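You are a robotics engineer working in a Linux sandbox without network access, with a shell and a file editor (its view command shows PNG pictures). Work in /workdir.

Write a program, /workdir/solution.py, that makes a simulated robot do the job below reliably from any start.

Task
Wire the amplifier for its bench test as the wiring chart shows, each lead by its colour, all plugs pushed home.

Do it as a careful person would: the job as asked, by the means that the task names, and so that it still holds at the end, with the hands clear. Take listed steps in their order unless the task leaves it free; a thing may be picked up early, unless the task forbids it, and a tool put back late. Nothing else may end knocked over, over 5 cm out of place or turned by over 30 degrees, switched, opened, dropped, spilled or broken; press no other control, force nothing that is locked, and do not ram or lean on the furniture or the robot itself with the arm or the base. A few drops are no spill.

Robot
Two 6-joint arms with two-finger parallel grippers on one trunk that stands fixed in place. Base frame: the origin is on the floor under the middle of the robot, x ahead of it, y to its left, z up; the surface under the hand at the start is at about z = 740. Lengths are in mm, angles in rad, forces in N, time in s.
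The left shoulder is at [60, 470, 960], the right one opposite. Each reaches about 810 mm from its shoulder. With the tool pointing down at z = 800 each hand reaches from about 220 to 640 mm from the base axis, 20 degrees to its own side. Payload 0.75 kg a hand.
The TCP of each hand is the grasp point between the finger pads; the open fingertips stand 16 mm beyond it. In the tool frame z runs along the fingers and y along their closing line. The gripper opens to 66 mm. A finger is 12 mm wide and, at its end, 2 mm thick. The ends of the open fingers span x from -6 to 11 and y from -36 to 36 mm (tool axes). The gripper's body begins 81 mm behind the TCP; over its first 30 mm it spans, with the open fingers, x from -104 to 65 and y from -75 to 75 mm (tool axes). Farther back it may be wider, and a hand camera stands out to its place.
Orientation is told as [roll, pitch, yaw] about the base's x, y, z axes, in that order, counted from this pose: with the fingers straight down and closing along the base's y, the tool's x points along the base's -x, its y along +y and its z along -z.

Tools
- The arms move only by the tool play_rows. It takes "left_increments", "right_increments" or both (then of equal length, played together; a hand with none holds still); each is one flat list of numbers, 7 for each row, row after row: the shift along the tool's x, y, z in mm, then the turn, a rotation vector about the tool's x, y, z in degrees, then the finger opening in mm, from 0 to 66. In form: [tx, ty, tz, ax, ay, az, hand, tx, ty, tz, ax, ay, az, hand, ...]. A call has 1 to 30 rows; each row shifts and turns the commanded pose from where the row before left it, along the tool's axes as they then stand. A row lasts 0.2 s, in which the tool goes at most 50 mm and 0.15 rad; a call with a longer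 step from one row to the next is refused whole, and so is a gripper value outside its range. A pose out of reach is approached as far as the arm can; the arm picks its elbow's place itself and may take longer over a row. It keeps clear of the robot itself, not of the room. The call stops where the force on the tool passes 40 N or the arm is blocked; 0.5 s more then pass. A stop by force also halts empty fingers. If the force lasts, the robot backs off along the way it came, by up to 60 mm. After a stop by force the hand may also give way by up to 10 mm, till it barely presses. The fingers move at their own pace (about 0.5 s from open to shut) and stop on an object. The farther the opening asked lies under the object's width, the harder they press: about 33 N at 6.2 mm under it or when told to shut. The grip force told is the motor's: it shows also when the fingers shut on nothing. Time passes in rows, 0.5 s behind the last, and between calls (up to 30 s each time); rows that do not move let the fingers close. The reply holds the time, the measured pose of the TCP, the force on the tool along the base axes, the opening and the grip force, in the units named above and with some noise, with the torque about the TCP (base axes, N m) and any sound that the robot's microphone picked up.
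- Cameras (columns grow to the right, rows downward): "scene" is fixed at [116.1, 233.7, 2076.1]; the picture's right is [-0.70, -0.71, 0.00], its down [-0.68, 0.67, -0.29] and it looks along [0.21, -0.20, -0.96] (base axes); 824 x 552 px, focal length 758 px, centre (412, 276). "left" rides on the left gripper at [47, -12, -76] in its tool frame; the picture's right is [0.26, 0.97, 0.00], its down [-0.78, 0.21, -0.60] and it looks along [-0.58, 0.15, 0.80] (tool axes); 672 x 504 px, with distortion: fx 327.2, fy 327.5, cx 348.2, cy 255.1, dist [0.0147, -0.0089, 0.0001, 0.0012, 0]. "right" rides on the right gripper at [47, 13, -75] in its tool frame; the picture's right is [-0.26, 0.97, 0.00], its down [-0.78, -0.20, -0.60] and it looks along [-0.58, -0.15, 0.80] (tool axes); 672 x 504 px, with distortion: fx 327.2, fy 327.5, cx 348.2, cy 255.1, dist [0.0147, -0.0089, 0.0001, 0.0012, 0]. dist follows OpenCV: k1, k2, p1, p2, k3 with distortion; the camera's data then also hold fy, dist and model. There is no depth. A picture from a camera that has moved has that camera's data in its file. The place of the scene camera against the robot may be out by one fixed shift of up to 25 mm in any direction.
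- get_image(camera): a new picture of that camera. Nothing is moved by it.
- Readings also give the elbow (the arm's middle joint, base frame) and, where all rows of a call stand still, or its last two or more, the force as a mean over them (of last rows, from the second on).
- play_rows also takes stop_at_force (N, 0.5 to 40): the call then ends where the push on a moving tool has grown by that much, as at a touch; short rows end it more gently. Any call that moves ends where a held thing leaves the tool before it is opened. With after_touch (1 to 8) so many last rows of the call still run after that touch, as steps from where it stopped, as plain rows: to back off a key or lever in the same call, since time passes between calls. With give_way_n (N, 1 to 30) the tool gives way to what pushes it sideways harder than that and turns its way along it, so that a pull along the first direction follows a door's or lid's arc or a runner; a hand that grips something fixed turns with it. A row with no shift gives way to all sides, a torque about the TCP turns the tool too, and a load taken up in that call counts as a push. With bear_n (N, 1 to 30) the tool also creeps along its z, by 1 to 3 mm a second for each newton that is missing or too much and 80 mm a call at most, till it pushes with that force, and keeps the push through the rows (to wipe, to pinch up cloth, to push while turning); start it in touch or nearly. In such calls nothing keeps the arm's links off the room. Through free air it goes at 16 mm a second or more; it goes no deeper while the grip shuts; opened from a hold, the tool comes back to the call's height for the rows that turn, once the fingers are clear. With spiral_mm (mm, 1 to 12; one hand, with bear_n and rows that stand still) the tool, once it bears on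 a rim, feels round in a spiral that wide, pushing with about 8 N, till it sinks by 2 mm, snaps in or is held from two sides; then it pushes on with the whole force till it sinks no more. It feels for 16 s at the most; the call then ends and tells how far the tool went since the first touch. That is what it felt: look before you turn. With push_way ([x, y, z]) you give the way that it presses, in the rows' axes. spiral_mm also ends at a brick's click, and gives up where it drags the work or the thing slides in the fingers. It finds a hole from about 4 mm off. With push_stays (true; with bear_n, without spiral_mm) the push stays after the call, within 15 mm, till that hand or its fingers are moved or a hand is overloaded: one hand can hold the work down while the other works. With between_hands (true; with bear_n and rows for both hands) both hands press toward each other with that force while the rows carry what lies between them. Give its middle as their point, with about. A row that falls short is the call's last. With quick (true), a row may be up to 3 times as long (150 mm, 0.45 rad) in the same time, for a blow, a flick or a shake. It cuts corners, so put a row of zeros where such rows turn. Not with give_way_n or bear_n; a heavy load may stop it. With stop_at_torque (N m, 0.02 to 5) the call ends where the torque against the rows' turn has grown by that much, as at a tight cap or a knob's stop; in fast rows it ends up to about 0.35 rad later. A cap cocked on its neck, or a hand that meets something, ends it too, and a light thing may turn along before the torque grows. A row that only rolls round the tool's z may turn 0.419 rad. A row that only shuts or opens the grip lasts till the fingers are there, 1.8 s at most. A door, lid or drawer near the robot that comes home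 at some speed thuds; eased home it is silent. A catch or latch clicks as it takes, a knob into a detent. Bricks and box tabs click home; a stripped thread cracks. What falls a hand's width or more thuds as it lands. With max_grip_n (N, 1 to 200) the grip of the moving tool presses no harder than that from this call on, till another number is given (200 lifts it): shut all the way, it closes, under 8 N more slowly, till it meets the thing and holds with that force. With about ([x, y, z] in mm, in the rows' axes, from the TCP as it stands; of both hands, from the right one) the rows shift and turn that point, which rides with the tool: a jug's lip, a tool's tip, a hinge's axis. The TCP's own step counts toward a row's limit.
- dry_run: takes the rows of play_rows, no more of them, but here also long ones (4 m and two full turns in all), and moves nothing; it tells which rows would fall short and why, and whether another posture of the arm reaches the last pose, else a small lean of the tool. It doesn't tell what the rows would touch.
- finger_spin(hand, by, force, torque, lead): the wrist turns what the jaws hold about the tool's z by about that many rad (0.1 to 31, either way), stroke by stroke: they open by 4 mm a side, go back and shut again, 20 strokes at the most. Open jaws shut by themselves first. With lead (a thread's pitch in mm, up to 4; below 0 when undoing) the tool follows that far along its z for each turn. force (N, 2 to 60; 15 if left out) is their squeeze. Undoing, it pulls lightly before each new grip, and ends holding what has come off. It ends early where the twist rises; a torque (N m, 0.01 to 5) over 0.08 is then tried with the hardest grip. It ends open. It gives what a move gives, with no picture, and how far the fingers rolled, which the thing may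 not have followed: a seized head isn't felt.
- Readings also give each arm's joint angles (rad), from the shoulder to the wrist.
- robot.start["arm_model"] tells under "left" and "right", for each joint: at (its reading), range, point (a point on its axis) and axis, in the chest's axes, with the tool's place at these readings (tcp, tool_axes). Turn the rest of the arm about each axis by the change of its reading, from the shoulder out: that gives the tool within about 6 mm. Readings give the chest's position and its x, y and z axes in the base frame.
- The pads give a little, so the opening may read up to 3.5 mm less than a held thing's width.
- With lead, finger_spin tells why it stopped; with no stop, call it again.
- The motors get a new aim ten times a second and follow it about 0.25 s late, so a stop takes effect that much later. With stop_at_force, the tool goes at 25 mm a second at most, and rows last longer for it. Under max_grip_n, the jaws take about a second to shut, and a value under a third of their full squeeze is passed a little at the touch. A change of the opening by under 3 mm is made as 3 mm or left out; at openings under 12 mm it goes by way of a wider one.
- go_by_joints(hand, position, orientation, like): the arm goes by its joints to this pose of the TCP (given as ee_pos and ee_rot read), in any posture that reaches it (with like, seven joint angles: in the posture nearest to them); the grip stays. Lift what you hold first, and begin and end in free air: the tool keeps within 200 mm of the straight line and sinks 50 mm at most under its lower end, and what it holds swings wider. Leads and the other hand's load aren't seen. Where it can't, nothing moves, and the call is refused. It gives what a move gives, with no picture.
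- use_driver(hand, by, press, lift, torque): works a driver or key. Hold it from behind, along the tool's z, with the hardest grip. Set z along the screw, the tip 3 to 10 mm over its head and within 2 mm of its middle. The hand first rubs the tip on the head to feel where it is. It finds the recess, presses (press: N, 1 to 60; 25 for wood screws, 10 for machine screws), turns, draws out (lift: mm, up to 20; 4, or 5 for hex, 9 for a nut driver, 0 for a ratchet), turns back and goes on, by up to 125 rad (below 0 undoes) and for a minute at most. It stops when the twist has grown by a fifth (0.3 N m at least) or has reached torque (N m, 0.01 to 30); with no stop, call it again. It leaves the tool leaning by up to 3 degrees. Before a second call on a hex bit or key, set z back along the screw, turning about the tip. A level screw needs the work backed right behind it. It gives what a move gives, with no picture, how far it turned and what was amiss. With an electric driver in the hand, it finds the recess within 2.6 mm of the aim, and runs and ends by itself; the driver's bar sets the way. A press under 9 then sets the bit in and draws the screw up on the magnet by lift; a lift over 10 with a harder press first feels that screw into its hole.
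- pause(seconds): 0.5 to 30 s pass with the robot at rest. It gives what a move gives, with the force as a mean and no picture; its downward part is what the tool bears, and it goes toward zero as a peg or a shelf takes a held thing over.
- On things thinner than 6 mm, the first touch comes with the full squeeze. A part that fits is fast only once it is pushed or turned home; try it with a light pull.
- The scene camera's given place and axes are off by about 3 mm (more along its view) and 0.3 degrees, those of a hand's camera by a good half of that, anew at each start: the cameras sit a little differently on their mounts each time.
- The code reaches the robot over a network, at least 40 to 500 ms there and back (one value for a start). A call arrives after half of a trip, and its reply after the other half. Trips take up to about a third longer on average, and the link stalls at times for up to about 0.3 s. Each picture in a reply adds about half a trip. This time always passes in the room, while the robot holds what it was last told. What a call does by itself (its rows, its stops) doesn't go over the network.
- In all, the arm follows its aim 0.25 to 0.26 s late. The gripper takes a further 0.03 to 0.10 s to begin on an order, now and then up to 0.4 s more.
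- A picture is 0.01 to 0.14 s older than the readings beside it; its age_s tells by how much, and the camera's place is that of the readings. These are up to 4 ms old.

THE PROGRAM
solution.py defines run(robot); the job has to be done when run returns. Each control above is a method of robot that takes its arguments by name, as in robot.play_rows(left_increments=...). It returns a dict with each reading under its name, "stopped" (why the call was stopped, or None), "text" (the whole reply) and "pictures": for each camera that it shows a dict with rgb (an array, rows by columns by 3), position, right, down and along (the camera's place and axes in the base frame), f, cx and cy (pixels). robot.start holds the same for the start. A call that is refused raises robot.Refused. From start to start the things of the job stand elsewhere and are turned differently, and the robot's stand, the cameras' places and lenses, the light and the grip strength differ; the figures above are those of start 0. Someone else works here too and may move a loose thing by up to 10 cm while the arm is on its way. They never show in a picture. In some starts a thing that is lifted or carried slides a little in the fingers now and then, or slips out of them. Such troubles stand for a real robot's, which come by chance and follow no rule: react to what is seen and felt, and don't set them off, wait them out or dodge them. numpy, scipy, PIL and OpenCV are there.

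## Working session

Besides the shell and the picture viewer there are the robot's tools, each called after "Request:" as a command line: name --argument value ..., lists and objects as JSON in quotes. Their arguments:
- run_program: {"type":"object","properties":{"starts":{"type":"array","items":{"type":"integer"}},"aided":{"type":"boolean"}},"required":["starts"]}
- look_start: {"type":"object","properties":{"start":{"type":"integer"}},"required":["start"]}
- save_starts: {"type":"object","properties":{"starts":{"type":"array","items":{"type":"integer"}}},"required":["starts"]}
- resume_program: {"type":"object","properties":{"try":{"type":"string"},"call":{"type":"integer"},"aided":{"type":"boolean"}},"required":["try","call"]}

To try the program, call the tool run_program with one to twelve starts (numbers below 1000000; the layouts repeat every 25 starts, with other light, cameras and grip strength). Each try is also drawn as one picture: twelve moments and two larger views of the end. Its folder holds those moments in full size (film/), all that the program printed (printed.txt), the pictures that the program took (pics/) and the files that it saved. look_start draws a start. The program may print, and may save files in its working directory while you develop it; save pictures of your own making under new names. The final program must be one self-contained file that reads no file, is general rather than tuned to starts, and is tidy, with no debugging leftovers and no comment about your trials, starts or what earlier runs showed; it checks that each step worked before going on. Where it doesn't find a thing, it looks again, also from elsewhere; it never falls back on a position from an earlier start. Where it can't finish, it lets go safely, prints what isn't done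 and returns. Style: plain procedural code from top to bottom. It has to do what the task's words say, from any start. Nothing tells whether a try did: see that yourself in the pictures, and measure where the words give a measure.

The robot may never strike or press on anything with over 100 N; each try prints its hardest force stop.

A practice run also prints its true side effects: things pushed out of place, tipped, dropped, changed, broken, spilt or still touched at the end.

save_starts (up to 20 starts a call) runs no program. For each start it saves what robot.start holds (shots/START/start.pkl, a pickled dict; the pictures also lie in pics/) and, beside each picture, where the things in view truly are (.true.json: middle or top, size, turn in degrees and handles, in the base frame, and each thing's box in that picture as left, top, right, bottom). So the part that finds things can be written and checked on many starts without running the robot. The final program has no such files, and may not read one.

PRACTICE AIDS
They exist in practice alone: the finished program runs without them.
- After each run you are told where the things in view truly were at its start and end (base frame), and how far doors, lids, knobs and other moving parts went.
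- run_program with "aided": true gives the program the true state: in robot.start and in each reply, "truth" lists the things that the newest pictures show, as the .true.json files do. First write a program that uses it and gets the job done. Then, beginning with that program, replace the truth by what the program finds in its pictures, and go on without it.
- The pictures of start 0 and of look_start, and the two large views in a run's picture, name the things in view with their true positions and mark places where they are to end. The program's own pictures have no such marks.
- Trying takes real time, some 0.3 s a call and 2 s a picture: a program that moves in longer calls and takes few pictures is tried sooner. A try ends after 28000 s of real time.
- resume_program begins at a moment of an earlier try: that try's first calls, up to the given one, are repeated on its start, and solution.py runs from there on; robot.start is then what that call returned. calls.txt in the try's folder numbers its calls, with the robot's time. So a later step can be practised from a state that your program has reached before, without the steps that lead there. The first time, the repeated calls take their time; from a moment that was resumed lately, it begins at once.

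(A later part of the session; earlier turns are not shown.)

Request:
run_program --starts '[355,380,405,430,455,900005,110030,120055,146,171,135,187]'

```text
start 355: the program ran to its end; ended at 784 s after 582 calls; force stops 0; side effects: none; picture: runs/038_start355/film.png
truly, at the start (base frame, mm): red lead middle [492.0, 173.0, 743.0]; red plug middle [517.0, 38.0, 746.0], turned 12.0 degrees; red plug middle [479.0, 36.0, 746.0], turned 11.0 degrees; blue lead middle [475.0, 82.0, 743.0]; blue plug middle [517.0, -49.0, 746.0], turned 180.0 degrees; blue plug middle [479.0, -56.0, 746.0], turned 19.0 degrees; yellow lead middle [366.0, 183.0, 743.0]; yellow plug middle [321.0, 53.0, 746.0], turned -17.0 degrees; yellow plug middle [287.0, 70.0, 746.0], turned -17.0 degrees; green lead middle [525.0, -328.0, 743.0]; green plug middle [505.0, -181.0, 747.0], turned 37.0 degrees; green plug middle [473.0, -201.0, 747.0], turned -155.0 degrees; black lead middle [395.0, -440.0, 743.0]; black plug middle [406.0, -305.0, 746.0], turned 13.0 degrees; black plug middle [368.0, -307.0, 746.0], turned 173.0 degrees
truly, at the end (base frame, mm): red lead middle [416.0, 117.0, 756.0]; red plug middle [541.0, 210.0, 778.0], turned -99.0 degrees; red plug middle [541.0, 20.0, 778.0], turned 90.0 degrees; blue lead middle [446.0, 38.0, 761.0]; blue plug middle [541.0, -84.0, 778.0], turned -89.0 degrees; blue plug middle [541.0, 160.0, 778.0], turned 89.0 degrees; yellow lead middle [439.0, -12.0, 760.0]; yellow plug middle [541.0, -136.0, 778.0], turned -91.0 degrees; yellow plug middle [541.0, 110.0, 778.0], turned 90.0 degrees; green lead middle [422.0, -272.0, 755.0]; green plug middle [549.0, -188.0, 778.0], turned -81.0 degrees; green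 plug middle [549.0, -340.0, 778.0], turned -91.0 degrees; black lead middle [416.0, -344.0, 757.0]; black plug middle [539.0, -445.0, 778.0], turned -88.0 degrees; black plug middle [539.0, -240.0, 778.0], turned -91.0 degrees; finger link middle [368.0, -685.0, 778.0], turned 90.0 degrees
All ten plugs are home.

start 380: the program ran to its end; ended at 829 s after 597 calls; force stops 0; side effects: none; picture: runs/038_start380/film.png
truly, at the start (base frame, mm): red lead middle [492.0, 173.0, 743.0]; red plug middle [517.0, 38.0, 746.0], turned 12.0 degrees; red plug middle [479.0, 36.0, 746.0], turned 11.0 degrees; blue lead middle [475.0, 82.0, 743.0]; blue plug middle [517.0, -49.0, 746.0], turned 180.0 degrees; blue plug middle [479.0, -56.0, 746.0], turned 19.0 degrees; yellow lead middle [366.0, 183.0, 743.0]; yellow plug middle [321.0, 53.0, 746.0], turned -17.0 degrees; yellow plug middle [287.0, 70.0, 746.0], turned -17.0 degrees; green lead middle [525.0, -328.0, 743.0]; green plug middle [505.0, -181.0, 747.0], turned 37.0 degrees; green plug middle [473.0, -201.0, 747.0], turned -155.0 degrees; black lead middle [395.0, -440.0, 743.0]; black plug middle [406.0, -305.0, 746.0], turned 13.0 degrees; black plug middle [368.0, -307.0, 746.0], turned 173.0 degrees
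truly, at the end (base frame, mm): red lead middle [416.0, 117.0, 756.0]; red plug middle [541.0, 210.0, 778.0], turned -138.0 degrees; red plug middle [541.0, 20.0, 778.0], turned 90.0 degrees; blue lead middle [446.0, 38.0, 760.0]; blue plug middle [541.0, -84.0, 778.0], turned -89.0 degrees; blue plug middle [541.0, 160.0, 778.0], turned 96.0 degrees; yellow lead middle [439.0, -12.0, 759.0]; yellow plug middle [541.0, -136.0, 778.0], turned -93.0 degrees; yellow plug middle [541.0, 110.0, 778.0], turned 91.0 degrees; green lead middle [432.0, -292.0, 756.0]; green plug middle [549.0, -189.0, 778.0], turned -57.0 degrees; green plug middle [549.0, -340.0, 778.0], turned -89.0 degrees; black lead middle [416.0, -344.0, 757.0]; black plug middle [539.0, -445.0, 778.0], turned -89.0 degrees; black plug middle [539.0, -240.0, 778.0], turned -85.0 degrees; finger link middle [368.0, -685.0, 778.0], turned 90.0 degrees
All ten plugs are home.

start 405: the program ran to its end; ended at 1036 s after 642 calls; force stops 0; side effects: none; picture: runs/038_start405/film.png
truly, at the start (base frame, mm): red lead middle [492.0, 173.0, 743.0]; red plug middle [517.0, 38.0, 746.0], turned 12.0 degrees; red plug middle [479.0, 36.0, 746.0], turned 11.0 degrees; blue lead middle [475.0, 82.0, 743.0]; blue plug middle [517.0, -49.0, 746.0], turned 180.0 degrees; blue plug middle [479.0, -56.0, 746.0], turned 19.0 degrees; yellow lead middle [366.0, 183.0, 743.0]; yellow plug middle [321.0, 53.0, 746.0], turned -17.0 degrees; yellow plug middle [287.0, 70.0, 746.0], turned -17.0 degrees; green lead middle [525.0, -328.0, 743.0]; green plug middle [505.0, -181.0, 747.0], turned 37.0 degrees; green plug middle [473.0, -201.0, 747.0], turned -155.0 degrees; black lead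 middle [395.0, -440.0, 743.0]; black plug middle [406.0, -305.0, 746.0], turned 13.0 degrees; black plug middle [368.0, -307.0, 746.0], turned 173.0 degrees
truly, at the end (base frame, mm): red lead middle [416.0, 117.0, 757.0]; red plug middle [541.0, 210.0, 778.0], turned -171.0 degrees; red plug middle [541.0, 20.0, 778.0], turned 90.0 degrees; blue lead middle [444.0, 38.0, 760.0]; blue plug middle [541.0, -84.0, 778.0], turned -91.0 degrees; blue plug middle [541.0, 160.0, 778.0], turned 93.0 degrees; yellow lead middle [439.0, -12.0, 759.0]; yellow plug middle [541.0, -136.0, 778.0], turned -100.0 degrees; yellow plug middle [541.0, 110.0, 778.0], turned 90.0 degrees; green lead middle [425.0, -276.0, 755.0]; green plug middle [549.0, -188.0, 778.0], turned 96.0 degrees; green plug middle [549.0, -340.0, 778.0], turned -88.0 degrees; black lead middle [415.0, -343.0, 757.0]; black plug middle [538.0, -445.0, 778.0], turned -87.0 degrees; black plug middle [539.0, -240.0, 778.0], turned -87.0 degrees; finger link middle [368.0, -685.0, 778.0], turned 90.0 degrees
something is in the fingers' way at the blue plug
All ten plugs are home.

start 430: the program ran to its end; ended at 860 s after 598 calls; force stops 0; side effects: none; picture: runs/038_start430/film.png
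truly, at the start (base frame, mm): red lead middle [492.0, 173.0, 743.0]; red plug middle [517.0, 38.0, 746.0], turned 12.0 degrees; red plug middle [479.0, 36.0, 746.0], turned 11.0 degrees; blue lead middle [475.0, 82.0, 743.0]; blue plug middle [517.0, -49.0, 746.0], turned 180.0 degrees; blue plug middle [479.0, -56.0, 746.0], turned 19.0 degrees; yellow lead middle [366.0, 183.0, 743.0]; yellow plug middle [321.0, 53.0, 746.0], turned -17.0 degrees; yellow plug middle [287.0, 70.0, 746.0], turned -17.0 degrees; green lead middle [525.0, -328.0, 743.0]; green plug middle [505.0, -181.0, 747.0], turned 37.0 degrees; green plug middle [473.0, -201.0, 747.0], turned -155.0 degrees; black lead middle [395.0, -440.0, 743.0]; black plug middle [406.0, -305.0, 746.0], turned 13.0 degrees; black plug middle [368.0, -307.0, 746.0], turned 173.0 degrees
truly, at the end (base frame, mm): red lead middle [416.0, 116.0, 756.0]; red plug middle [541.0, 210.0, 778.0], turned -106.0 degrees; red plug middle [541.0, 20.0, 778.0], turned 90.0 degrees; blue lead middle [446.0, 38.0, 760.0]; blue plug middle [541.0, -84.0, 778.0], turned -93.0 degrees; blue plug middle [541.0, 160.0, 778.0], turned 94.0 degrees; yellow lead middle [439.0, -13.0, 759.0]; yellow plug middle [541.0, -136.0, 778.0], turned -85.0 degrees; yellow plug middle [541.0, 110.0, 778.0], turned 94.0 degrees; green lead middle [428.0, -284.0, 756.0]; green plug middle [549.0, -188.0, 778.0], turned 67.0 degrees; green plug middle [549.0, -340.0, 778.0], turned -89.0 degrees; black lead middle [416.0, -346.0, 756.0]; black plug middle [538.0, -446.0, 777.0], turned -85.0 degrees; black plug middle [539.0, -240.0, 778.0], turned -85.0 degrees; finger link middle [368.0, -685.0, 778.0], turned 90.0 degrees
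All ten plugs are home.

start 455: the program ran to its end; ended at 877 s after 597 calls; force stops 0; side effects: none; picture: runs/038_start455/film.png
truly, at the start (base frame, mm): red lead middle [492.0, 173.0, 743.0]; red plug middle [517.0, 38.0, 746.0], turned 12.0 degrees; red plug middle [479.0, 36.0, 746.0], turned 11.0 degrees; blue lead middle [475.0, 82.0, 743.0]; blue plug middle [517.0, -49.0, 746.0], turned 180.0 degrees; blue plug middle [479.0, -56.0, 746.0], turned 19.0 degrees; yellow lead middle [366.0, 183.0, 743.0]; yellow plug middle [321.0, 53.0, 746.0], turned -17.0 degrees; yellow plug middle [287.0, 70.0, 746.0], turned -17.0 degrees; green lead middle [525.0, -328.0, 743.0]; green plug middle [505.0, -181.0, 747.0], turned 37.0 degrees; green plug middle [473.0, -201.0, 747.0], turned -155.0 degrees; black lead middle [395.0, -440.0, 743.0]; black plug middle [406.0, -305.0, 746.0], turned 13.0 degrees; black plug middle [368.0, -307.0, 746.0], turned 173.0 degrees
truly, at the end (base frame, mm): red lead middle [416.0, 115.0, 756.0]; red plug middle [541.0, 210.0, 778.0], turned -151.0 degrees; red plug middle [541.0, 20.0, 778.0], turned 90.0 degrees; blue lead middle [446.0, 38.0, 760.0]; blue plug middle [541.0, -84.0, 778.0], turned -89.0 degrees; blue plug middle [541.0, 160.0, 778.0], turned 156.0 degrees; yellow lead middle [439.0, -12.0, 759.0]; yellow plug middle [541.0, -136.0, 778.0], turned -90.0 degrees; yellow plug middle [541.0, 110.0, 778.0], turned 94.0 degrees; green lead middle [438.0, -301.0, 756.0]; green plug middle [549.0, -189.0, 778.0], turned -85.0 degrees; green plug middle [549.0, -340.0, 778.0], turned -89.0 degrees; black lead middle [415.0, -345.0, 756.0]; black plug middle [539.0, -445.0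, 778.0], turned -90.0 degrees; black plug middle [538.0, -241.0, 777.0], turned -69.0 degrees; finger link middle [368.0, -685.0, 778.0], turned 90.0 degrees
All ten plugs are home.

start 900005: the program ran to its end; ended at 989 s after 674 calls; force stops 0; side effects: none; picture: runs/038_start900005/film.png
truly, at the start (base frame, mm): red lead middle [492.0, 173.0, 743.0]; red plug middle [517.0, 38.0, 746.0], turned 12.0 degrees; red plug middle [479.0, 36.0, 746.0], turned 11.0 degrees; blue lead middle [475.0, 82.0, 743.0]; blue plug middle [517.0, -49.0, 746.0], turned 180.0 degrees; blue plug middle [479.0, -56.0, 746.0], turned 19.0 degrees; yellow lead middle [366.0, 183.0, 743.0]; yellow plug middle [321.0, 53.0, 746.0], turned -17.0 degrees; yellow plug middle [287.0, 70.0, 746.0], turned -17.0 degrees; green lead middle [525.0, -328.0, 743.0]; green plug middle [505.0, -181.0, 747.0], turned 37.0 degrees; green plug middle [473.0, -201.0, 747.0], turned -155.0 degrees; black lead middle [395.0, -440.0, 743.0]; black plug middle [406.0, -305.0, 746.0], turned 13.0 degrees; black plug middle [368.0, -307.0, 746.0], turned 173.0 degrees; wiring chart middle [761.0, -141.0, 891.0], turned -88.0 degrees
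truly, at the end (base frame, mm): red lead middle [416.0, 115.0, 756.0]; red plug middle [541.0, 210.0, 778.0], turned -97.0 degrees; red plug middle [541.0, 20.0, 778.0], turned 90.0 degrees; blue lead middle [446.0, 38.0, 760.0]; blue plug middle [541.0, -84.0, 778.0], turned -89.0 degrees; blue plug middle [541.0, 160.0, 778.0], turned 92.0 degrees; yellow lead middle [439.0, -13.0, 759.0]; yellow plug middle [541.0, -136.0, 778.0], turned 3.0 degrees; yellow plug middle [541.0, 110.0, 778.0], turned 91.0 degrees; green lead middle [426.0, -283.0, 755.0]; green plug middle [549.0, -188.0, 778.0], turned 66.0 degrees; green plug middle [549.0, -340.0, 778.0], turned -90.0 degrees; black lead middle [415.0, -345.0, 756.0]; black plug middle [539.0, -445.0, 778.0], turned -90.0 degrees; black plug middle [538.0, -240.0, 777.0], turned -29.0 degrees; finger link middle [368.0, -685.0, 778.0], turned 90.0 degrees
the fingers didn't close on the red plug alone
All ten plugs are home.

start 110030: the program ran to its end; ended at 775 s after 576 calls; force stops 0; side effects: none; picture: runs/038_start110030/film.png
truly, at the start (base frame, mm): red lead middle [492.0, 173.0, 743.0]; red plug middle [517.0, 38.0, 746.0], turned 12.0 degrees; red plug middle [479.0, 36.0, 746.0], turned 11.0 degrees; blue lead middle [475.0, 82.0, 743.0]; blue plug middle [517.0, -49.0, 746.0], turned 180.0 degrees; blue plug middle [479.0, -56.0, 746.0], turned 19.0 degrees; yellow lead middle [366.0, 183.0, 743.0]; yellow plug middle [321.0, 53.0, 746.0], turned -17.0 degrees; yellow plug middle [287.0, 70.0, 746.0], turned -17.0 degrees; green lead middle [525.0, -328.0, 743.0]; green plug middle [505.0, -181.0, 747.0], turned 37.0 degrees; green plug middle [473.0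, -201.0, 747.0], turned -155.0 degrees; black lead middle [395.0, -440.0, 743.0]; black plug middle [406.0, -305.0, 746.0], turned 13.0 degrees; black plug middle [368.0, -307.0, 746.0], turned 173.0 degrees; wiring chart middle [761.0, -141.0, 891.0], turned -88.0 degrees
truly, at the end (base frame, mm): red lead middle [416.0, 116.0, 756.0]; red plug middle [541.0, 210.0, 778.0], turned 95.0 degrees; red plug middle [541.0, 20.0, 778.0], turned 90.0 degrees; blue lead middle [447.0, 39.0, 760.0]; blue plug middle [541.0, -84.0, 778.0], turned -89.0 degrees; blue plug middle [541.0, 160.0, 778.0], turned 91.0 degrees; yellow lead middle [439.0, -13.0, 760.0]; yellow plug middle [541.0, -137.0, 778.0], turned -89.0 degrees; yellow plug middle [541.0, 110.0, 778.0], turned 92.0 degrees; green lead middle [422.0, -271.0, 754.0]; green plug middle [549.0, -188.0, 778.0], turned 48.0 degrees; green plug middle [549.0, -340.0, 778.0], turned -89.0 degrees; black lead middle [416.0, -343.0, 756.0]; black plug middle [538.0, -445.0, 777.0], turned -79.0 degrees; black plug middle [539.0, -240.0, 778.0], turned -72.0 degrees; finger link middle [368.0, -685.0, 778.0], turned 90.0 degrees
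All ten plugs are home.

start 120055: the program ran to its end; ended at 836 s after 607 calls; force stops 0; side effects: none; picture: runs/038_start120055/film.png
truly, at the start (base frame, mm): red lead middle [492.0, 173.0, 743.0]; red plug middle [517.0, 38.0, 746.0], turned 12.0 degrees; red plug middle [479.0, 36.0, 746.0], turned 11.0 degrees; blue lead middle [475.0, 82.0, 743.0]; blue plug middle [517.0, -49.0, 746.0], turned 180.0 degrees; blue plug middle [479.0, -56.0, 746.0], turned 19.0 degrees; yellow lead middle [366.0, 183.0, 743.0]; yellow plug middle [321.0, 53.0, 746.0], turned -17.0 degrees; yellow plug middle [287.0, 70.0, 746.0], turned -17.0 degrees; green lead middle [525.0, -328.0, 743.0]; green plug middle [505.0, -181.0, 747.0], turned 37.0 degrees; green plug middle [473.0, -201.0, 747.0], turned -155.0 degrees; black lead middle [395.0, -440.0, 743.0]; black plug middle [406.0, -305.0, 746.0], turned 13.0 degrees; black plug middle [368.0, -307.0, 746.0], turned 173.0 degrees; wiring chart middle [761.0, -141.0, 891.0], turned -88.0 degrees
truly, at the end (base frame, mm): red lead middle [416.0, 115.0, 756.0]; red plug middle [541.0, 210.0, 778.0], turned 141.0 degrees; red plug middle [541.0, 20.0, 778.0], turned 90.0 degrees; blue lead middle [446.0, 39.0, 760.0]; blue plug middle [541.0, -84.0, 778.0], turned -90.0 degrees; blue plug middle [541.0, 160.0, 778.0], turned 91.0 degrees; yellow lead middle [439.0, -12.0, 759.0]; yellow plug middle [541.0, -136.0, 778.0], turned 105.0 degrees; yellow plug middle [541.0, 110.0, 778.0], turned 91.0 degrees; green lead middle [422.0, -271.0, 754.0]; green plug middle [549.0, -188.0, 778.0], turned -73.0 degrees; green plug middle [549.0, -340.0, 778.0], turned -88.0 degrees; black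 lead middle [417.0, -341.0, 758.0]; black plug middle [538.0, -445.0, 778.0], turned -92.0 degrees; black plug middle [539.0, -240.0, 778.0], turned -85.0 degrees; finger link middle [368.0, -685.0, 778.0], turned 90.0 degrees
All ten plugs are home.

start 146: the program ran to its end; ended at 665 s after 483 calls; force stops 0; side effects: none; picture: runs/038_start146/film.png
truly, at the start (base frame, mm): red lead middle [520.0, 179.0, 744.0]; red plug middle [525.0, 40.0, 746.0], turned -3.0 degrees; red plug middle [488.0, 50.0, 746.0], turned 156.0 degrees; blue lead middle [429.0, 217.0, 743.0]; blue plug middle [392.0, 84.0, 746.0], turned 147.0 degrees; blue plug middle [357.0, 99.0, 746.0], turned -14.0 degrees; yellow lead middle [310.0, 62.0, 743.0]; yellow plug middle [342.0, -75.0, 746.0], turned 8.0 degrees; yellow plug middle [304.0, -74.0, 746.0], turned 8.0 degrees; green lead middle [343.0, -220.0, 743.0]; green plug middle [437.0, -109.0, 747.0], turned -26.0 degrees; green plug middle [405.0, -88.0, 747.0], turned 141.0 degrees; black lead middle [471.0, -356.0, 743.0]; black plug middle [484.0, -220.0, 746.0], turned 12.0 degrees; black plug middle [446.0, -222.0, 746.0], turned 172.0 degrees
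truly, at the end (base frame, mm): red lead middle [437.0, 168.0, 758.0]; red plug middle [541.0, 70.0, 778.0], turned 89.0 degrees; red plug middle [541.0, 260.0, 778.0], turned -91.0 degrees; blue lead middle [438.0, 88.0, 758.0]; blue plug middle [541.0, -34.0, 778.0], turned 89.0 degrees; blue plug middle [541.0, 210.0, 778.0], turned -121.0 degrees; yellow lead middle [440.0, 38.0, 758.0]; yellow plug middle [541.0, -86.0, 777.0], turned -96.0 degrees; yellow plug middle [541.0, 160.0, 778.0], turned -102.0 degrees; green lead middle [410.0, -216.0, 757.0]; green plug middle [549.0, -290.0, 778.0], turned -87.0 degrees; green plug middle [549.0, -138.0, 778.0], turned 170.0 degrees; black lead middle [432.0, -293.0, 759.0]; black plug middle [539.0, -190.0, 779.0], turned 115.0 degrees; black plug middle [539.0, -395.0, 778.0], turned -90.0 degrees; finger link middle [368.0, -635.0, 778.0], turned 90.0 degrees
All ten plugs are home.

start 171: the program ran to its end; ended at 678 s after 499 calls; force stops 0; side effects: none; picture: runs/038_start171/film.png
truly, at the start (base frame, mm): red lead middle [520.0, 179.0, 744.0]; red plug middle [525.0, 41.0, 746.0], turned -3.0 degrees; red plug middle [488.0, 50.0, 746.0], turned 156.0 degrees; blue lead middle [428.0, 218.0, 743.0]; blue plug middle [392.0, 84.0, 746.0], turned 147.0 degrees; blue plug middle [357.0, 99.0, 746.0], turned -14.0 degrees; yellow lead middle [310.0, 62.0, 743.0]; yellow plug middle [342.0, -75.0, 746.0], turned 8.0 degrees; yellow plug middle [304.0, -74.0, 746.0], turned 8.0 degrees; green lead middle [343.0, -220.0, 743.0]; green plug middle [437.0, -108.0, 747.0], turned -26.0 degrees; green plug middle [405.0, -88.0, 747.0], turned 141.0 degrees; black lead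 middle [471.0, -356.0, 743.0]; black plug middle [484.0, -220.0, 746.0], turned 12.0 degrees; black plug middle [446.0, -222.0, 746.0], turned 172.0 degrees
truly, at the end (base frame, mm): red lead middle [434.0, 167.0, 759.0]; red plug middle [541.0, 70.0, 778.0], turned 90.0 degrees; red plug middle [541.0, 260.0, 778.0], turned 123.0 degrees; blue lead middle [438.0, 88.0, 758.0]; blue plug middle [541.0, -33.0, 778.0], turned 89.0 degrees; blue plug middle [541.0, 210.0, 778.0], turned -119.0 degrees; yellow lead middle [440.0, 38.0, 759.0]; yellow plug middle [541.0, -86.0, 778.0], turned -88.0 degrees; yellow plug middle [541.0, 160.0, 778.0], turned 7.0 degrees; green lead middle [410.0, -216.0, 756.0]; green plug middle [549.0, -290.0, 778.0], turned -89.0 degrees; green plug middle [549.0, -138.0, 778.0], turned -2.0 degrees; black lead middle [432.0, -293.0, 757.0]; black plug middle [539.0, -190.0, 778.0], turned 83.0 degrees; black plug middle [539.0, -395.0, 777.0], turned -83.0 degrees; finger link middle [369.0, -635.0, 778.0], turned 90.0 degrees
the fingers didn't close on the red plug alone
All ten plugs are home.

start 135: the program ran to its end; ended at 704 s after 530 calls; force stops 0; side effects: none; picture: runs/038_start135/film.png
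truly, at the start (base frame, mm): red lead middle [534.0, 159.0, 743.0]; red plug middle [534.0, 18.0, 746.0], turned 140.0 degrees; red plug middle [503.0, 39.0, 746.0], turned 137.0 degrees; blue lead middle [377.0, 191.0, 743.0]; blue plug middle [417.0, 58.0, 746.0], turned 179.0 degrees; blue plug middle [379.0, 52.0, 746.0], turned 18.0 degrees; yellow lead middle [311.0, 47.0, 743.0]; yellow plug middle [368.0, -79.0, 746.0], turned 26.0 degrees; yellow plug middle [332.0, -89.0, 746.0], turned 26.0 degrees; green lead middle [510.0, -301.0, 743.0]; green plug middle [520.0, -156.0, 747.0], turned 10.0 degrees; green plug middle [482.0, -158.0, 747.0], turned 177.0 degrees; black lead middle [423.0, -351.0, 743.0]; black plug middle [371.0, -225.0, 746.0], turned 40.0 degrees; black plug middle [339.0, -244.0, 746.0], turned -160.0 degrees
truly, at the end (base frame, mm): red lead middle [434.0, 114.0, 758.0]; red plug middle [541.0, 20.0, 778.0], turned 90.0 degrees; red plug middle [541.0, 210.0, 778.0], turned -132.0 degrees; blue lead middle [422.0, 37.0, 756.0]; blue plug middle [541.0, 160.0, 778.0], turned 104.0 degrees; blue plug middle [541.0, -84.0, 778.0], turned -89.0 degrees; yellow lead middle [438.0, -13.0, 761.0]; yellow plug middle [541.0, -136.0, 778.0], turned 105.0 degrees; yellow plug middle [541.0, 110.0, 778.0], turned 95.0 degrees; green lead middle [492.0, -322.0, 756.0]; green plug middle [549.0, -188.0, 778.0], turned 109.0 degrees; green plug middle [549.0, -340.0, 778.0], turned -89.0 degrees; black lead middle [492.0, -374.0, 754.0]; black plug middle [539.0, -445.0, 778.0], turned -88.0 degrees; black plug middle [539.0, -240.0, 778.0], turned -88.0 degrees; finger link middle [368.0, -685.0, 778.0], turned 90.0 degrees
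All ten plugs are home.

start 187: the program ran to its end; ended at 950 s after 603 calls; force stops 0; side effects: none; picture: runs/038_start187/film.png
truly, at the start (base frame, mm): red lead middle [523.0, 129.0, 743.0]; red plug middle [511.0, -11.0, 746.0], turned -15.0 degrees; red plug middle [477.0, 5.0, 746.0], turned 145.0 degrees; blue lead middle [452.0, 0.0, 743.0]; blue plug middle [421.0, -137.0, 746.0], turned 134.0 degrees; blue plug middle [391.0, -114.0, 746.0], turned -28.0 degrees; yellow lead middle [289.0, 75.0, 743.0]; yellow plug middle [331.0, -57.0, 746.0], turned 20.0 degrees; yellow plug middle [294.0, -63.0, 746.0], turned 20.0 degrees; green lead middle [529.0, -310.0, 743.0]; green plug middle [531.0, -162.0, 747.0], turned 23.0 degrees; green plug middle [495.0, -173.0, 747.0], turned -170.0 degrees; black lead middle [382.0, -365.0, 743.0]; black plug middle [409.0, -232.0, 746.0], turned 7.0 degrees; black plug middle [371.0, -230.0, 746.0], turned 166.0 degrees; wiring chart middle [750.0, -140.0, 891.0], turned -93.0 degrees
truly, at the end (base frame, mm): red lead middle [499.0, 148.0, 758.0]; red plug middle [541.0, 210.0, 778.0], turned 84.0 degrees; red plug middle [541.0, 20.0, 778.0], turned 89.0 degrees; blue lead middle [460.0, 53.0, 767.0]; blue plug middle [541.0, -84.0, 778.0], turned -91.0 degrees; blue plug middle [541.0, 160.0, 778.0], turned 88.0 degrees; yellow lead middle [439.0, -12.0, 759.0]; yellow plug middle [541.0, -136.0, 778.0], turned -97.0 degrees; yellow plug middle [541.0, 110.0, 778.0], turned 90.0 degrees; green lead middle [433.0, -280.0, 757.0]; green plug middle [549.0, -188.0, 778.0], turned -87.0 degrees; green plug middle [549.0, -340.0, 778.0], turned -90.0 degrees; black lead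 middle [430.0, -341.0, 756.0]; black plug middle [539.0, -240.0, 778.0], turned -88.0 degrees; black plug middle [539.0, -445.0, 778.0], turned -88.0 degrees; finger link middle [369.0, -685.0, 778.0], turned 90.0 degrees
All ten plugs are home.
```

Request:
run_program --starts '[500,501,502,503,504,506,507,508,509,511,513,514]'

```text
start 500: the program ran to its end; ended at 768 s after 536 calls; force stops 0; side effects: none; picture: runs/039_start500/film.png
truly, at the start (base frame, mm): red lead middle [524.0, 132.0, 744.0]; red plug middle [504.0, -6.0, 746.0], turned 135.0 degrees; red plug middle [473.0, 17.0, 746.0], turned 134.0 degrees; blue lead middle [435.0, 74.0, 743.0]; blue plug middle [399.0, -59.0, 746.0], turned 147.0 degrees; blue plug middle [364.0, -44.0, 746.0], turned -13.0 degrees; yellow lead middle [278.0, 161.0, 743.0]; yellow plug middle [308.0, 26.0, 746.0], turned 15.0 degrees; yellow plug middle [271.0, 23.0, 746.0], turned 15.0 degrees; green lead middle [479.0, -351.0, 743.0]; green plug middle [525.0, -213.0, 747.0], turned -4.0 degrees; green plug middle [488.0, -206.0, 747.0], turned 163.0 degrees; black lead middle [313.0, -322.0, 743.0]; black plug middle [388.0, -208.0, 746.0], turned -15.0 degrees; black plug middle [353.0, -192.0, 746.0], turned 144.0 degrees
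truly, at the end (base frame, mm): red lead middle [498.0, 207.0, 754.0]; red plug middle [541.0, 70.0, 778.0], turned 89.0 degrees; red plug middle [541.0, 260.0, 778.0], turned -92.0 degrees; blue lead middle [497.0, 126.0, 755.0]; blue plug middle [540.0, -33.0, 778.0], turned 89.0 degrees; blue plug middle [541.0, 210.0, 778.0], turned -92.0 degrees; yellow lead middle [421.0, 38.0, 757.0]; yellow plug middle [541.0, 160.0, 778.0], turned -163.0 degrees; yellow plug middle [541.0, -86.0, 778.0], turned -93.0 degrees; green lead middle [431.0, -263.0, 756.0]; green plug middle [549.0, -290.0, 778.0], turned -90.0 degrees; green plug middle [549.0, -138.0, 778.0], turned 89.0 degrees; black lead middle [416.0, -293.0, 755.0]; black plug middle [539.0, -395.0, 778.0], turned -89.0 degrees; black plug middle [539.0, -190.0, 777.0], turned 1.0 degrees; finger link middle [369.0, -635.0, 778.0], turned 90.0 degrees
All ten plugs are home.

start 501: the program ran to its end; ended at 790 s after 534 calls; force stops 0; side effects: none; picture: runs/039_start501/film.png
truly, at the start (base frame, mm): red lead middle [481.0, 22.0, 743.0]; red plug middle [519.0, -109.0, 746.0], turned -8.0 degrees; red plug middle [483.0, -97.0, 746.0], turned 153.0 degrees; blue lead middle [447.0, 132.0, 743.0]; blue plug middle [465.0, -5.0, 746.0], turned 82.0 degrees; blue plug middle [427.0, -4.0, 746.0], turned 9.0 degrees; yellow lead middle [253.0, 71.0, 742.0]; yellow plug middle [333.0, -42.0, 746.0], turned -161.0 degrees; yellow plug middle [299.0, -60.0, 746.0], turned -161.0 degrees; green lead middle [482.0, -362.0, 743.0]; green plug middle [494.0, -216.0, 747.0], turned 9.0 degrees; green plug middle [456.0, -218.0, 747.0], turned 176.0 degrees; black lead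 middle [281.0, -332.0, 743.0]; black plug middle [342.0, -210.0, 746.0], turned -9.0 degrees; black plug middle [306.0, -198.0, 746.0], turned 151.0 degrees
truly, at the end (base frame, mm): red lead middle [496.0, 152.0, 755.0]; red plug middle [541.0, 20.0, 778.0], turned 88.0 degrees; red plug middle [541.0, 210.0, 778.0], turned -92.0 degrees; blue lead middle [438.0, 38.0, 759.0]; blue plug middle [541.0, -84.0, 778.0], turned -93.0 degrees; blue plug middle [541.0, 160.0, 778.0], turned -96.0 degrees; yellow lead middle [421.0, -12.0, 758.0]; yellow plug middle [541.0, 110.0, 778.0], turned 90.0 degrees; yellow plug middle [541.0, -136.0, 778.0], turned 103.0 degrees; green lead middle [420.0, -266.0, 756.0]; green plug middle [549.0, -188.0, 778.0], turned -55.0 degrees; green plug middle [549.0, -340.0, 778.0], turned -88.0 degrees; black lead middle [415.0, -344.0, 758.0]; black plug middle [539.0, -445.0, 778.0], turned 66.0 degrees; black plug middle [539.0, -240.0, 778.0], turned -86.0 degrees; finger link middle [368.0, -685.0, 778.0], turned 90.0 degrees
All ten plugs are home.

start 502: the program ran to its end; ended at 1023 s after 627 calls; force stops 0; side effects: none; picture: runs/039_start502/film.png
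truly, at the start (base frame, mm): red lead middle [463.0, 174.0, 743.0]; red plug middle [477.0, 37.0, 746.0], turned 8.0 degrees; red plug middle [439.0, 38.0, 746.0], turned 169.0 degrees; blue lead middle [410.0, 76.0, 743.0]; blue plug middle [408.0, -65.0, 746.0], turned 152.0 degrees; blue plug middle [372.0, -52.0, 746.0], turned -10.0 degrees; yellow lead middle [322.0, 63.0, 743.0]; yellow plug middle [304.0, -74.0, 746.0], turned -5.0 degrees; yellow plug middle [268.0, -64.0, 746.0], turned -5.0 degrees; green lead middle [456.0, -299.0, 743.0]; green plug middle [432.0, -153.0, 747.0], turned 30.0 degrees; green plug middle [397.0, -168.0, 747.0], turned -163.0 degrees; black lead middle [297.0, -281.0, 743.0]; black plug middle [292.0, -146.0, 746.0], turned 20.0 degrees; black plug middle [255.0, -152.0, 746.0], turned 180.0 degrees; wiring chart middle [707.0, -84.0, 891.0], turned -85.0 degrees
truly, at the end (base frame, mm): red lead middle [392.0, 174.0, 762.0]; red plug middle [491.0, 260.0, 778.0], turned 88.0 degrees; red plug middle [491.0, 70.0, 778.0], turned -88.0 degrees; blue lead middle [429.0, 118.0, 757.0]; blue plug middle [491.0, -33.0, 778.0], turned 89.0 degrees; blue plug middle [491.0, 210.0, 778.0], turned -92.0 degrees; yellow lead middle [396.0, 38.0, 764.0]; yellow plug middle [491.0, -86.0, 778.0], turned -87.0 degrees; yellow plug middle [491.0, 160.0, 778.0], turned 103.0 degrees; green lead middle [416.0, -266.0, 760.0]; green plug middle [499.0, -290.0, 778.0], turned 94.0 degrees; black lead middle [366.0, -293.0, 758.0]; black plug middle [489.0, -395.0, 778.0], turned -90.0 degrees; black plug middle [489.0, -190.0, 779.0], turned -172.0 degrees; finger link middle [319.0, -635.0, 778.0], turned 90.0 degrees; fingertip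 middle [394.0, -635.0, 774.0], turned 90.0 degrees
the black plug isn't seen in the fingers
the black plug isn't where it was
All ten plugs are home.

start 503: the program ran to its end; ended at 680 s after 510 calls; force stops 0; side effects: none; picture: runs/039_start503/film.png
truly, at the start (base frame, mm): red lead middle [449.0, 199.0, 743.0]; red plug middle [527.0, 85.0, 746.0], turned 37.0 degrees; red plug middle [493.0, 68.0, 746.0], turned -163.0 degrees; blue lead middle [368.0, 58.0, 743.0]; blue plug middle [468.0, -37.0, 746.0], turned 45.0 degrees; blue plug middle [438.0, -61.0, 746.0], turned 45.0 degrees; yellow lead middle [310.0, 139.0, 744.0]; yellow plug middle [306.0, 1.0, 746.0], turned 170.0 degrees; yellow plug middle [272.0, 7.0, 746.0], turned 129.0 degrees; green lead middle [504.0, -310.0, 743.0]; green plug middle [491.0, -165.0, 747.0], turned 19.0 degrees; green plug middle [454.0, -173.0, 747.0], turned -174.0 degrees; black lead middle [312.0, -290.0, 743.0]; black plug middle [346.0, -158.0, 746.0], turned 3.0 degrees; black plug middle [308.0, -154.0, 746.0], turned 163.0 degrees
truly, at the end (base frame, mm): red lead middle [431.0, 167.0, 757.0]; red plug middle [541.0, 70.0, 778.0], turned 89.0 degrees; red plug middle [541.0, 260.0, 778.0], turned -93.0 degrees; blue lead middle [421.0, 88.0, 757.0]; blue plug middle [541.0, 210.0, 778.0], turned -92.0 degrees; blue plug middle [541.0, -34.0, 778.0], turned -89.0 degrees; yellow lead middle [421.0, 37.0, 759.0]; yellow plug middle [541.0, 160.0, 778.0], turned -107.0 degrees; yellow plug middle [541.0, -87.0, 778.0], turned -88.0 degrees; green lead middle [421.0, -218.0, 756.0]; green plug middle [549.0, -138.0, 778.0], turned 100.0 degrees; green plug middle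 [549.0, -290.0, 778.0], turned -87.0 degrees; black lead middle [415.0, -293.0, 757.0]; black plug middle [539.0, -395.0, 778.0], turned -88.0 degrees; black plug middle [539.0, -190.0, 778.0], turned 18.0 degrees; finger link middle [368.0, -635.0, 778.0], turned 90.0 degrees
All ten plugs are home.

start 504: the program ran to its end; ended at 776 s after 540 calls; force stops 0; side effects: none; picture: runs/039_start504/film.png
truly, at the start (base frame, mm): red lead middle [514.0, -1.0, 743.0]; red plug middle [519.0, -140.0, 746.0], turned -4.0 degrees; red plug middle [482.0, -131.0, 746.0], turned 157.0 degrees; blue lead middle [412.0, 75.0, 744.0]; blue plug middle [414.0, -65.0, 746.0], turned 166.0 degrees; blue plug middle [377.0, -58.0, 746.0], turned 165.0 degrees; yellow lead middle [371.0, 144.0, 743.0]; yellow plug middle [324.0, 19.0, 746.0], turned 143.0 degrees; yellow plug middle [289.0, 27.0, 746.0], turned 0.0 degrees; green lead middle [515.0, -416.0, 743.0]; green plug middle [500.0, -269.0, 747.0], turned 27.0 degrees; green plug middle [465.0, -283.0, 747.0], turned -166.0 degrees; black lead middle [300.0, -442.0, 743.0]; black plug middle [367.0, -324.0, 746.0], turned -12.0 degrees; black plug middle [332.0, -310.0, 746.0], turned 148.0 degrees
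truly, at the end (base frame, mm): red lead middle [505.0, 115.0, 758.0]; red plug middle [541.0, 19.0, 778.0], turned -89.0 degrees; red plug middle [541.0, 210.0, 778.0], turned -93.0 degrees; blue lead middle [471.0, 26.0, 767.0]; blue plug middle [541.0, -84.0, 778.0], turned -93.0 degrees; blue plug middle [541.0, 159.0, 778.0], turned -144.0 degrees; yellow lead middle [471.0, -23.0, 778.0]; yellow plug middle [541.0, -136.0, 778.0], turned -18.0 degrees; yellow plug middle [541.0, 110.0, 778.0], turned 163.0 degrees; green lead middle [411.0, -255.0, 755.0]; green plug middle [549.0, -340.0, 778.0], turned -87.0 degrees; green plug middle [549.0, -188.0, 778.0], turned 88.0 degrees; black lead middle [415.0, -344.0, 757.0]; black plug middle [539.0, -445.0, 778.0], turned -90.0 degrees; black plug middle [538.0, -240.0, 777.0], turned -78.0 degrees; finger link middle [368.0, -685.0, 778.0], turned 90.0 degrees
All ten plugs are home.

start 506: the program ran to its end; ended at 966 s after 610 calls; force stops 0; side effects: none; picture: runs/039_start506/film.png
truly, at the start (base frame, mm): red lead middle [448.0, 137.0, 743.0]; red plug middle [508.0, 12.0, 746.0], turned 28.0 degrees; red plug middle [471.0, 1.0, 746.0], turned 173.0 degrees; blue lead middle [474.0, -51.0, 743.0]; blue plug middle [500.0, -179.0, 746.0], turned 134.0 degrees; blue plug middle [469.0, -156.0, 746.0], turned -28.0 degrees; yellow lead middle [390.0, -97.0, 743.0]; yellow plug middle [428.0, -230.0, 746.0], turned 18.0 degrees; yellow plug middle [391.0, -235.0, 746.0], turned 18.0 degrees; green lead middle [515.0, -446.0, 743.0]; green plug middle [514.0, -300.0, 747.0], turned 14.0 degrees; green plug middle [477.0, -305.0, 747.0], turned -179.0 degrees;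 black lead middle [433.0, -442.0, 743.0]; black plug middle [377.0, -318.0, 746.0], turned 42.0 degrees; black plug middle [345.0, -339.0, 746.0], turned -157.0 degrees
truly, at the end (base frame, mm): red lead middle [433.0, 91.0, 758.0]; red plug middle [541.0, 160.0, 778.0], turned 98.0 degrees; red plug middle [541.0, -30.0, 778.0], turned 90.0 degrees; blue lead middle [471.0, -9.0, 759.0]; blue plug middle [541.0, -134.0, 778.0], turned -90.0 degrees; blue plug middle [541.0, 110.0, 778.0], turned 89.0 degrees; yellow lead middle [445.0, -61.0, 760.0]; yellow plug middle [541.0, -186.0, 778.0], turned -108.0 degrees; yellow plug middle [541.0, 60.0, 778.0], turned -89.0 degrees; green lead middle [425.0, -318.0, 755.0]; green plug middle [549.0, -238.0, 778.0], turned 85.0 degrees; green plug middle [549.0, -390.0, 778.0], turned -91.0 degrees; black lead middle [460.0, -424.0, 765.0]; black plug middle [539.0, -495.0, 778.0], turned 90.0 degrees; black plug middle [539.0, -290.0, 777.0], turned 99.0 degrees; finger link middle [369.0, -735.0, 778.0], turned 90.0 degrees
All ten plugs are home.

start 507: the program ran to its end; ended at 701 s after 558 calls; force stops 0; side effects: none; picture: runs/039_start507/film.png
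truly, at the start (base frame, mm): red lead middle [513.0, -50.0, 743.0]; red plug middle [482.0, -186.0, 746.0], turned -24.0 degrees; red plug middle [451.0, -165.0, 746.0], turned 137.0 degrees; blue lead middle [368.0, 157.0, 743.0]; blue plug middle [383.0, 19.0, 746.0], turned 169.0 degrees; blue plug middle [345.0, 20.0, 746.0], turned 8.0 degrees; yellow lead middle [286.0, 37.0, 743.0]; yellow plug middle [335.0, -93.0, 746.0], turned 23.0 degrees; yellow plug middle [298.0, -101.0, 746.0], turned 23.0 degrees; green lead middle [465.0, -447.0, 743.0]; green plug middle [524.0, -313.0, 747.0], turned -10.0 degrees; green plug middle [488.0, -302.0, 747.0], turned 157.0 degrees; black lead middle [306.0, -378.0, 743.0]; black plug middle [346.0, -248.0, 746.0], turned 0.0 degrees; black plug middle [309.0, -242.0, 746.0], turned 160.0 degrees
truly, at the end (base frame, mm): red lead middle [503.0, 122.0, 754.0]; red plug middle [541.0, 20.0, 778.0], turned 88.0 degrees; red plug middle [541.0, 210.0, 778.0], turned -91.0 degrees; blue lead middle [438.0, 68.0, 765.0]; blue plug middle [541.0, 160.0, 778.0], turned -104.0 degrees; blue plug middle [541.0, -84.0, 778.0], turned -92.0 degrees; yellow lead middle [438.0, -12.0, 762.0]; yellow plug middle [541.0, -136.0, 778.0], turned 99.0 degrees; yellow plug middle [541.0, 110.0, 778.0], turned 90.0 degrees; green lead middle [428.0, -312.0, 756.0]; green plug middle [549.0, -340.0, 778.0], turned -89.0 degrees; green plug middle [549.0, -188.0, 778.0], turned -88.0 degrees; black lead middle [416.0, -344.0, 755.0]; black plug middle [538.0, -446.0, 777.0], turned -80.0 degrees; black plug middle [539.0, -240.0, 778.0], turned -89.0 degrees; finger link middle [368.0, -685.0, 778.0], turned 90.0 degrees
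All ten plugs are home.

start 508: the program ran to its end; ended at 1109 s after 684 calls; force stops 1, the hardest at 40 N; side effects: none; picture: runs/039_start508/film.png
truly, at the start (base frame, mm): red lead middle [519.0, 102.0, 743.0]; red plug middle [546.0, -33.0, 746.0], turned 13.0 degrees; red plug middle [508.0, -35.0, 746.0], turned 174.0 degrees; blue lead middle [360.0, -30.0, 743.0]; blue plug middle [432.0, -148.0, 746.0], turned -166.0 degrees; blue plug middle [397.0, -164.0, 746.0], turned 33.0 degrees; yellow lead middle [296.0, 134.0, 743.0]; yellow plug middle [298.0, -5.0, 746.0], turned 3.0 degrees; yellow plug middle [261.0, 0.0, 746.0], turned 3.0 degrees; green lead middle [476.0, -390.0, 743.0]; green plug middle [527.0, -253.0, 747.0], turned -6.0 degrees; green plug middle [490.0, -245.0, 747.0], turned 161.0 degrees; black lead middle [301.0, -287.0, 743.0]; black plug middle [317.0, -152.0, 746.0], turned 11.0 degrees; black plug middle [279.0, -153.0, 746.0], turned 171.0 degrees
truly, at the end (base frame, mm): red lead middle [498.0, 163.0, 755.0]; red plug middle [541.0, 20.0, 778.0], turned 89.0 degrees; red plug middle [541.0, 210.0, 778.0], turned -91.0 degrees; blue lead middle [482.0, 73.0, 759.0]; blue plug middle [541.0, -84.0, 778.0], turned -90.0 degrees; blue plug middle [541.0, 160.0, 778.0], turned 99.0 degrees; yellow lead middle [422.0, -13.0, 758.0]; yellow plug middle [541.0, 110.0, 778.0], turned 91.0 degrees; yellow plug middle [541.0, -137.0, 778.0], turned -77.0 degrees; green lead middle [421.0, -266.0, 756.0]; green plug middle [549.0, -188.0, 778.0], turned 57.0 degrees; green plug middle [549.0, -340.0, 778.0], turned -88.0 degrees; black lead middle [415.0, -344.0, 757.0]; black plug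 middle [538.0, -445.0, 778.0], turned -88.0 degrees; black plug middle [538.0, -240.0, 778.0], turned -90.0 degrees; finger link middle [368.0, -685.0, 778.0], turned 90.0 degrees
stopped in row 2 (right hand): the force on the tool passed its limit at 40 N (the readings are from after the stop); the commanded pose is now the measured one
All ten plugs are home.

start 509: the program ran to its end; ended at 723 s after 522 calls; force stops 0; side effects: none; picture: runs/039_start509/film.png
truly, at the start (base frame, mm): red lead middle [437.0, 119.0, 743.0]; red plug middle [427.0, -19.0, 746.0], turned -2.0 degrees; red plug middle [389.0, -11.0, 746.0], turned 158.0 degrees; blue lead middle [332.0, 87.0, 743.0]; blue plug middle [345.0, -50.0, 746.0], turned 168.0 degrees; blue plug middle [307.0, -49.0, 746.0], turned 7.0 degrees; yellow lead middle [282.0, 197.0, 743.0]; yellow plug middle [268.0, 59.0, 746.0], turned -4.0 degrees; yellow plug middle [232.0, 68.0, 746.0], turned -4.0 degrees; green lead middle [352.0, -289.0, 743.0]; green plug middle [406.0, -153.0, 747.0], turned -8.0 degrees; green plug middle [369.0, -144.0, 747.0], turned 160.0 degrees; black lead middle [251.0, -387.0, 743.0]; black plug middle [346.0, -290.0, 746.0], turned -26.0 degrees; black plug middle [316.0, -267.0, 746.0], turned 134.0 degrees; wiring chart middle [694.0, -44.0, 891.0], turned -89.0 degrees
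truly, at the end (base frame, mm): red lead middle [448.0, 198.0, 755.0]; red plug middle [491.0, 70.0, 778.0], turned 88.0 degrees; red plug middle [491.0, 260.0, 778.0], turned -92.0 degrees; blue lead middle [394.0, 89.0, 758.0]; blue plug middle [491.0, -34.0, 778.0], turned 89.0 degrees; blue plug middle [491.0, 210.0, 778.0], turned -93.0 degrees; yellow lead middle [371.0, 38.0, 758.0]; yellow plug middle [491.0, 160.0, 778.0], turned 92.0 degrees; yellow plug middle [491.0, -86.0, 778.0], turned 60.0 degrees; green lead middle [375.0, -259.0, 755.0]; green plug middle [499.0, -290.0, 778.0], turned -89.0 degrees; green plug middle [499.0, -138.0, 778.0], turned 83.0 degrees; black lead middle [379.0, -296.0, 762.0]; black plug middle [489.0, -190.0, 778.0], turned -86.0 degrees; black plug middle [488.0, -395.0, 779.0], turned -94.0 degrees; finger link middle [318.0, -635.0, 778.0], turned 90.0 degrees
All ten plugs are home.

start 511: the program ran to its end; ended at 713 s after 516 calls; force stops 0; side effects: none; picture: runs/039_start511/film.png
truly, at the start (base frame, mm): red lead middle [517.0, 190.0, 743.0]; red plug middle [526.0, 52.0, 746.0], turned 6.0 degrees; red plug middle [488.0, 55.0, 746.0], turned 166.0 degrees; blue lead middle [412.0, 107.0, 743.0]; blue plug middle [429.0, -30.0, 746.0], turned 169.0 degrees; blue plug middle [391.0, -29.0, 746.0], turned 8.0 degrees; yellow lead middle [280.0, 144.0, 743.0]; yellow plug middle [326.0, 13.0, 746.0], turned 21.0 degrees; yellow plug middle [289.0, 6.0, 746.0], turned 21.0 degrees; green lead middle [506.0, -326.0, 743.0]; green plug middle [462.0, -185.0, 747.0], turned 41.0 degrees; green plug middle [431.0, -206.0, 747.0], turned -153.0 degrees; black lead middle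 [397.0, -241.0, 743.0]; black plug middle [438.0, -109.0, 746.0], turned 15.0 degrees; black plug middle [401.0, -113.0, 746.0], turned 177.0 degrees; wiring chart middle [746.0, -147.0, 891.0], turned -92.0 degrees
truly, at the end (base frame, mm): red lead middle [428.0, 114.0, 757.0]; red plug middle [541.0, 20.0, 778.0], turned 90.0 degrees; red plug middle [541.0, 210.0, 778.0], turned 93.0 degrees; blue lead middle [442.0, 39.0, 759.0]; blue plug middle [541.0, -84.0, 778.0], turned -90.0 degrees; blue plug middle [541.0, 160.0, 778.0], turned -103.0 degrees; yellow lead middle [421.0, -12.0, 758.0]; yellow plug middle [541.0, 110.0, 778.0], turned 96.0 degrees; yellow plug middle [541.0, -136.0, 778.0], turned -95.0 degrees; green lead middle [431.0, -274.0, 755.0]; green plug middle [549.0, -188.0, 778.0], turned 82.0 degrees; green plug middle [549.0, -340.0, 778.0], turned -90.0 degrees; black lead middle [434.0, -340.0, 753.0]; black plug middle [539.0, -240.0, 777.0], turned -78.0 degrees; black plug middle [539.0, -445.0, 777.0], turned -86.0 degrees; finger link middle [369.0, -685.0, 778.0], turned 90.0 degrees
All ten plugs are home.

start 513: the program ran to its end; ended at 756 s after 527 calls; force stops 0; side effects: none; picture: runs/039_start513/film.png
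truly, at the start (base frame, mm): red lead middle [482.0, 172.0, 743.0]; red plug middle [482.0, 34.0, 746.0], turned 2.0 degrees; red plug middle [444.0, 39.0, 746.0], turned 162.0 degrees; blue lead middle [342.0, 184.0, 743.0]; blue plug middle [400.0, 58.0, 746.0], turned -173.0 degrees; blue plug middle [364.0, 47.0, 746.0], turned 26.0 degrees; yellow lead middle [256.0, 44.0, 742.0]; yellow plug middle [350.0, -56.0, 746.0], turned -153.0 degrees; yellow plug middle [319.0, -78.0, 746.0], turned -153.0 degrees; green lead middle [520.0, -286.0, 744.0]; green plug middle [508.0, -140.0, 747.0], turned 32.0 degrees; green plug middle [474.0, -156.0, 747.0], turned -161.0 degrees; black lead middle [408.0, -291.0, 743.0]; black plug middle [390.0, -156.0, 746.0], turned 25.0 degrees; black plug middle [354.0, -166.0, 746.0], turned -175.0 degrees
truly, at the end (base frame, mm): red lead middle [434.0, 122.0, 758.0]; red plug middle [541.0, 20.0, 778.0], turned 89.0 degrees; red plug middle [541.0, 210.0, 778.0], turned 93.0 degrees; blue lead middle [421.0, 37.0, 757.0]; blue plug middle [541.0, 160.0, 778.0], turned -157.0 degrees; blue plug middle [541.0, -84.0, 778.0], turned -89.0 degrees; yellow lead middle [421.0, -13.0, 759.0]; yellow plug middle [541.0, 110.0, 778.0], turned 91.0 degrees; yellow plug middle [541.0, -137.0, 778.0], turned -89.0 degrees; green lead middle [458.0, -313.0, 755.0]; green plug middle [549.0, -188.0, 778.0], turned 25.0 degrees; green plug middle [549.0, -340.0, 778.0], turned -88.0 degrees; black lead middle [423.0, -357.0, 755.0]; black plug middle [538.0, -445.0, 778.0], turned -84.0 degrees; black plug middle [538.0, -240.0, 777.0], turned -62.0 degrees; finger link middle [368.0, -685.0, 778.0], turned 90.0 degrees
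All ten plugs are home.

start 514: the program ran to its end; ended at 709 s after 530 calls; force stops 0; side effects: none; picture: runs/039_start514/film.png
truly, at the start (base frame, mm): red lead middle [514.0, 153.0, 744.0]; red plug middle [494.0, 15.0, 746.0], turned 143.0 degrees; red plug middle [460.0, 31.0, 746.0], turned 145.0 degrees; blue lead middle [476.0, 76.0, 743.0]; blue plug middle [437.0, -56.0, 746.0], turned 146.0 degrees; blue plug middle [402.0, -41.0, 746.0], turned -15.0 degrees; yellow lead middle [284.0, 150.0, 743.0]; yellow plug middle [319.0, 16.0, 746.0], turned 17.0 degrees; yellow plug middle [281.0, 12.0, 746.0], turned 17.0 degrees; green lead middle [397.0, -352.0, 743.0]; green plug middle [424.0, -208.0, 747.0], turned 3.0 degrees; green plug middle [386.0, -206.0, 747.0], turned 171.0 degrees; black lead middle [291.0, -346.0, 743.0]; black plug middle [313.0, -211.0, 746.0], turned 9.0 degrees; black plug middle [275.0, -211.0, 746.0], turned 168.0 degrees
truly, at the end (base frame, mm): red lead middle [452.0, 137.0, 759.0]; red plug middle [541.0, 20.0, 778.0], turned 90.0 degrees; red plug middle [541.0, 210.0, 778.0], turned -97.0 degrees; blue lead middle [496.0, 71.0, 756.0]; blue plug middle [541.0, -84.0, 778.0], turned -91.0 degrees; blue plug middle [541.0, 160.0, 778.0], turned -91.0 degrees; yellow lead middle [421.0, -13.0, 758.0]; yellow plug middle [541.0, 110.0, 778.0], turned 92.0 degrees; yellow plug middle [541.0, -136.0, 778.0], turned -89.0 degrees; green lead middle [411.0, -266.0, 755.0]; green plug middle [549.0, -340.0, 778.0], turned -88.0 degrees; green plug middle [549.0, -188.0, 778.0], turned 84.0 degrees; black lead middle [415.0, -345.0, 758.0]; black plug middle [539.0, -445.0,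 778.0], turned -89.0 degrees; black plug middle [539.0, -240.0, 778.0], turned -87.0 degrees; finger link middle [368.0, -685.0, 778.0], turned 90.0 degrees
All ten plugs are home.
```

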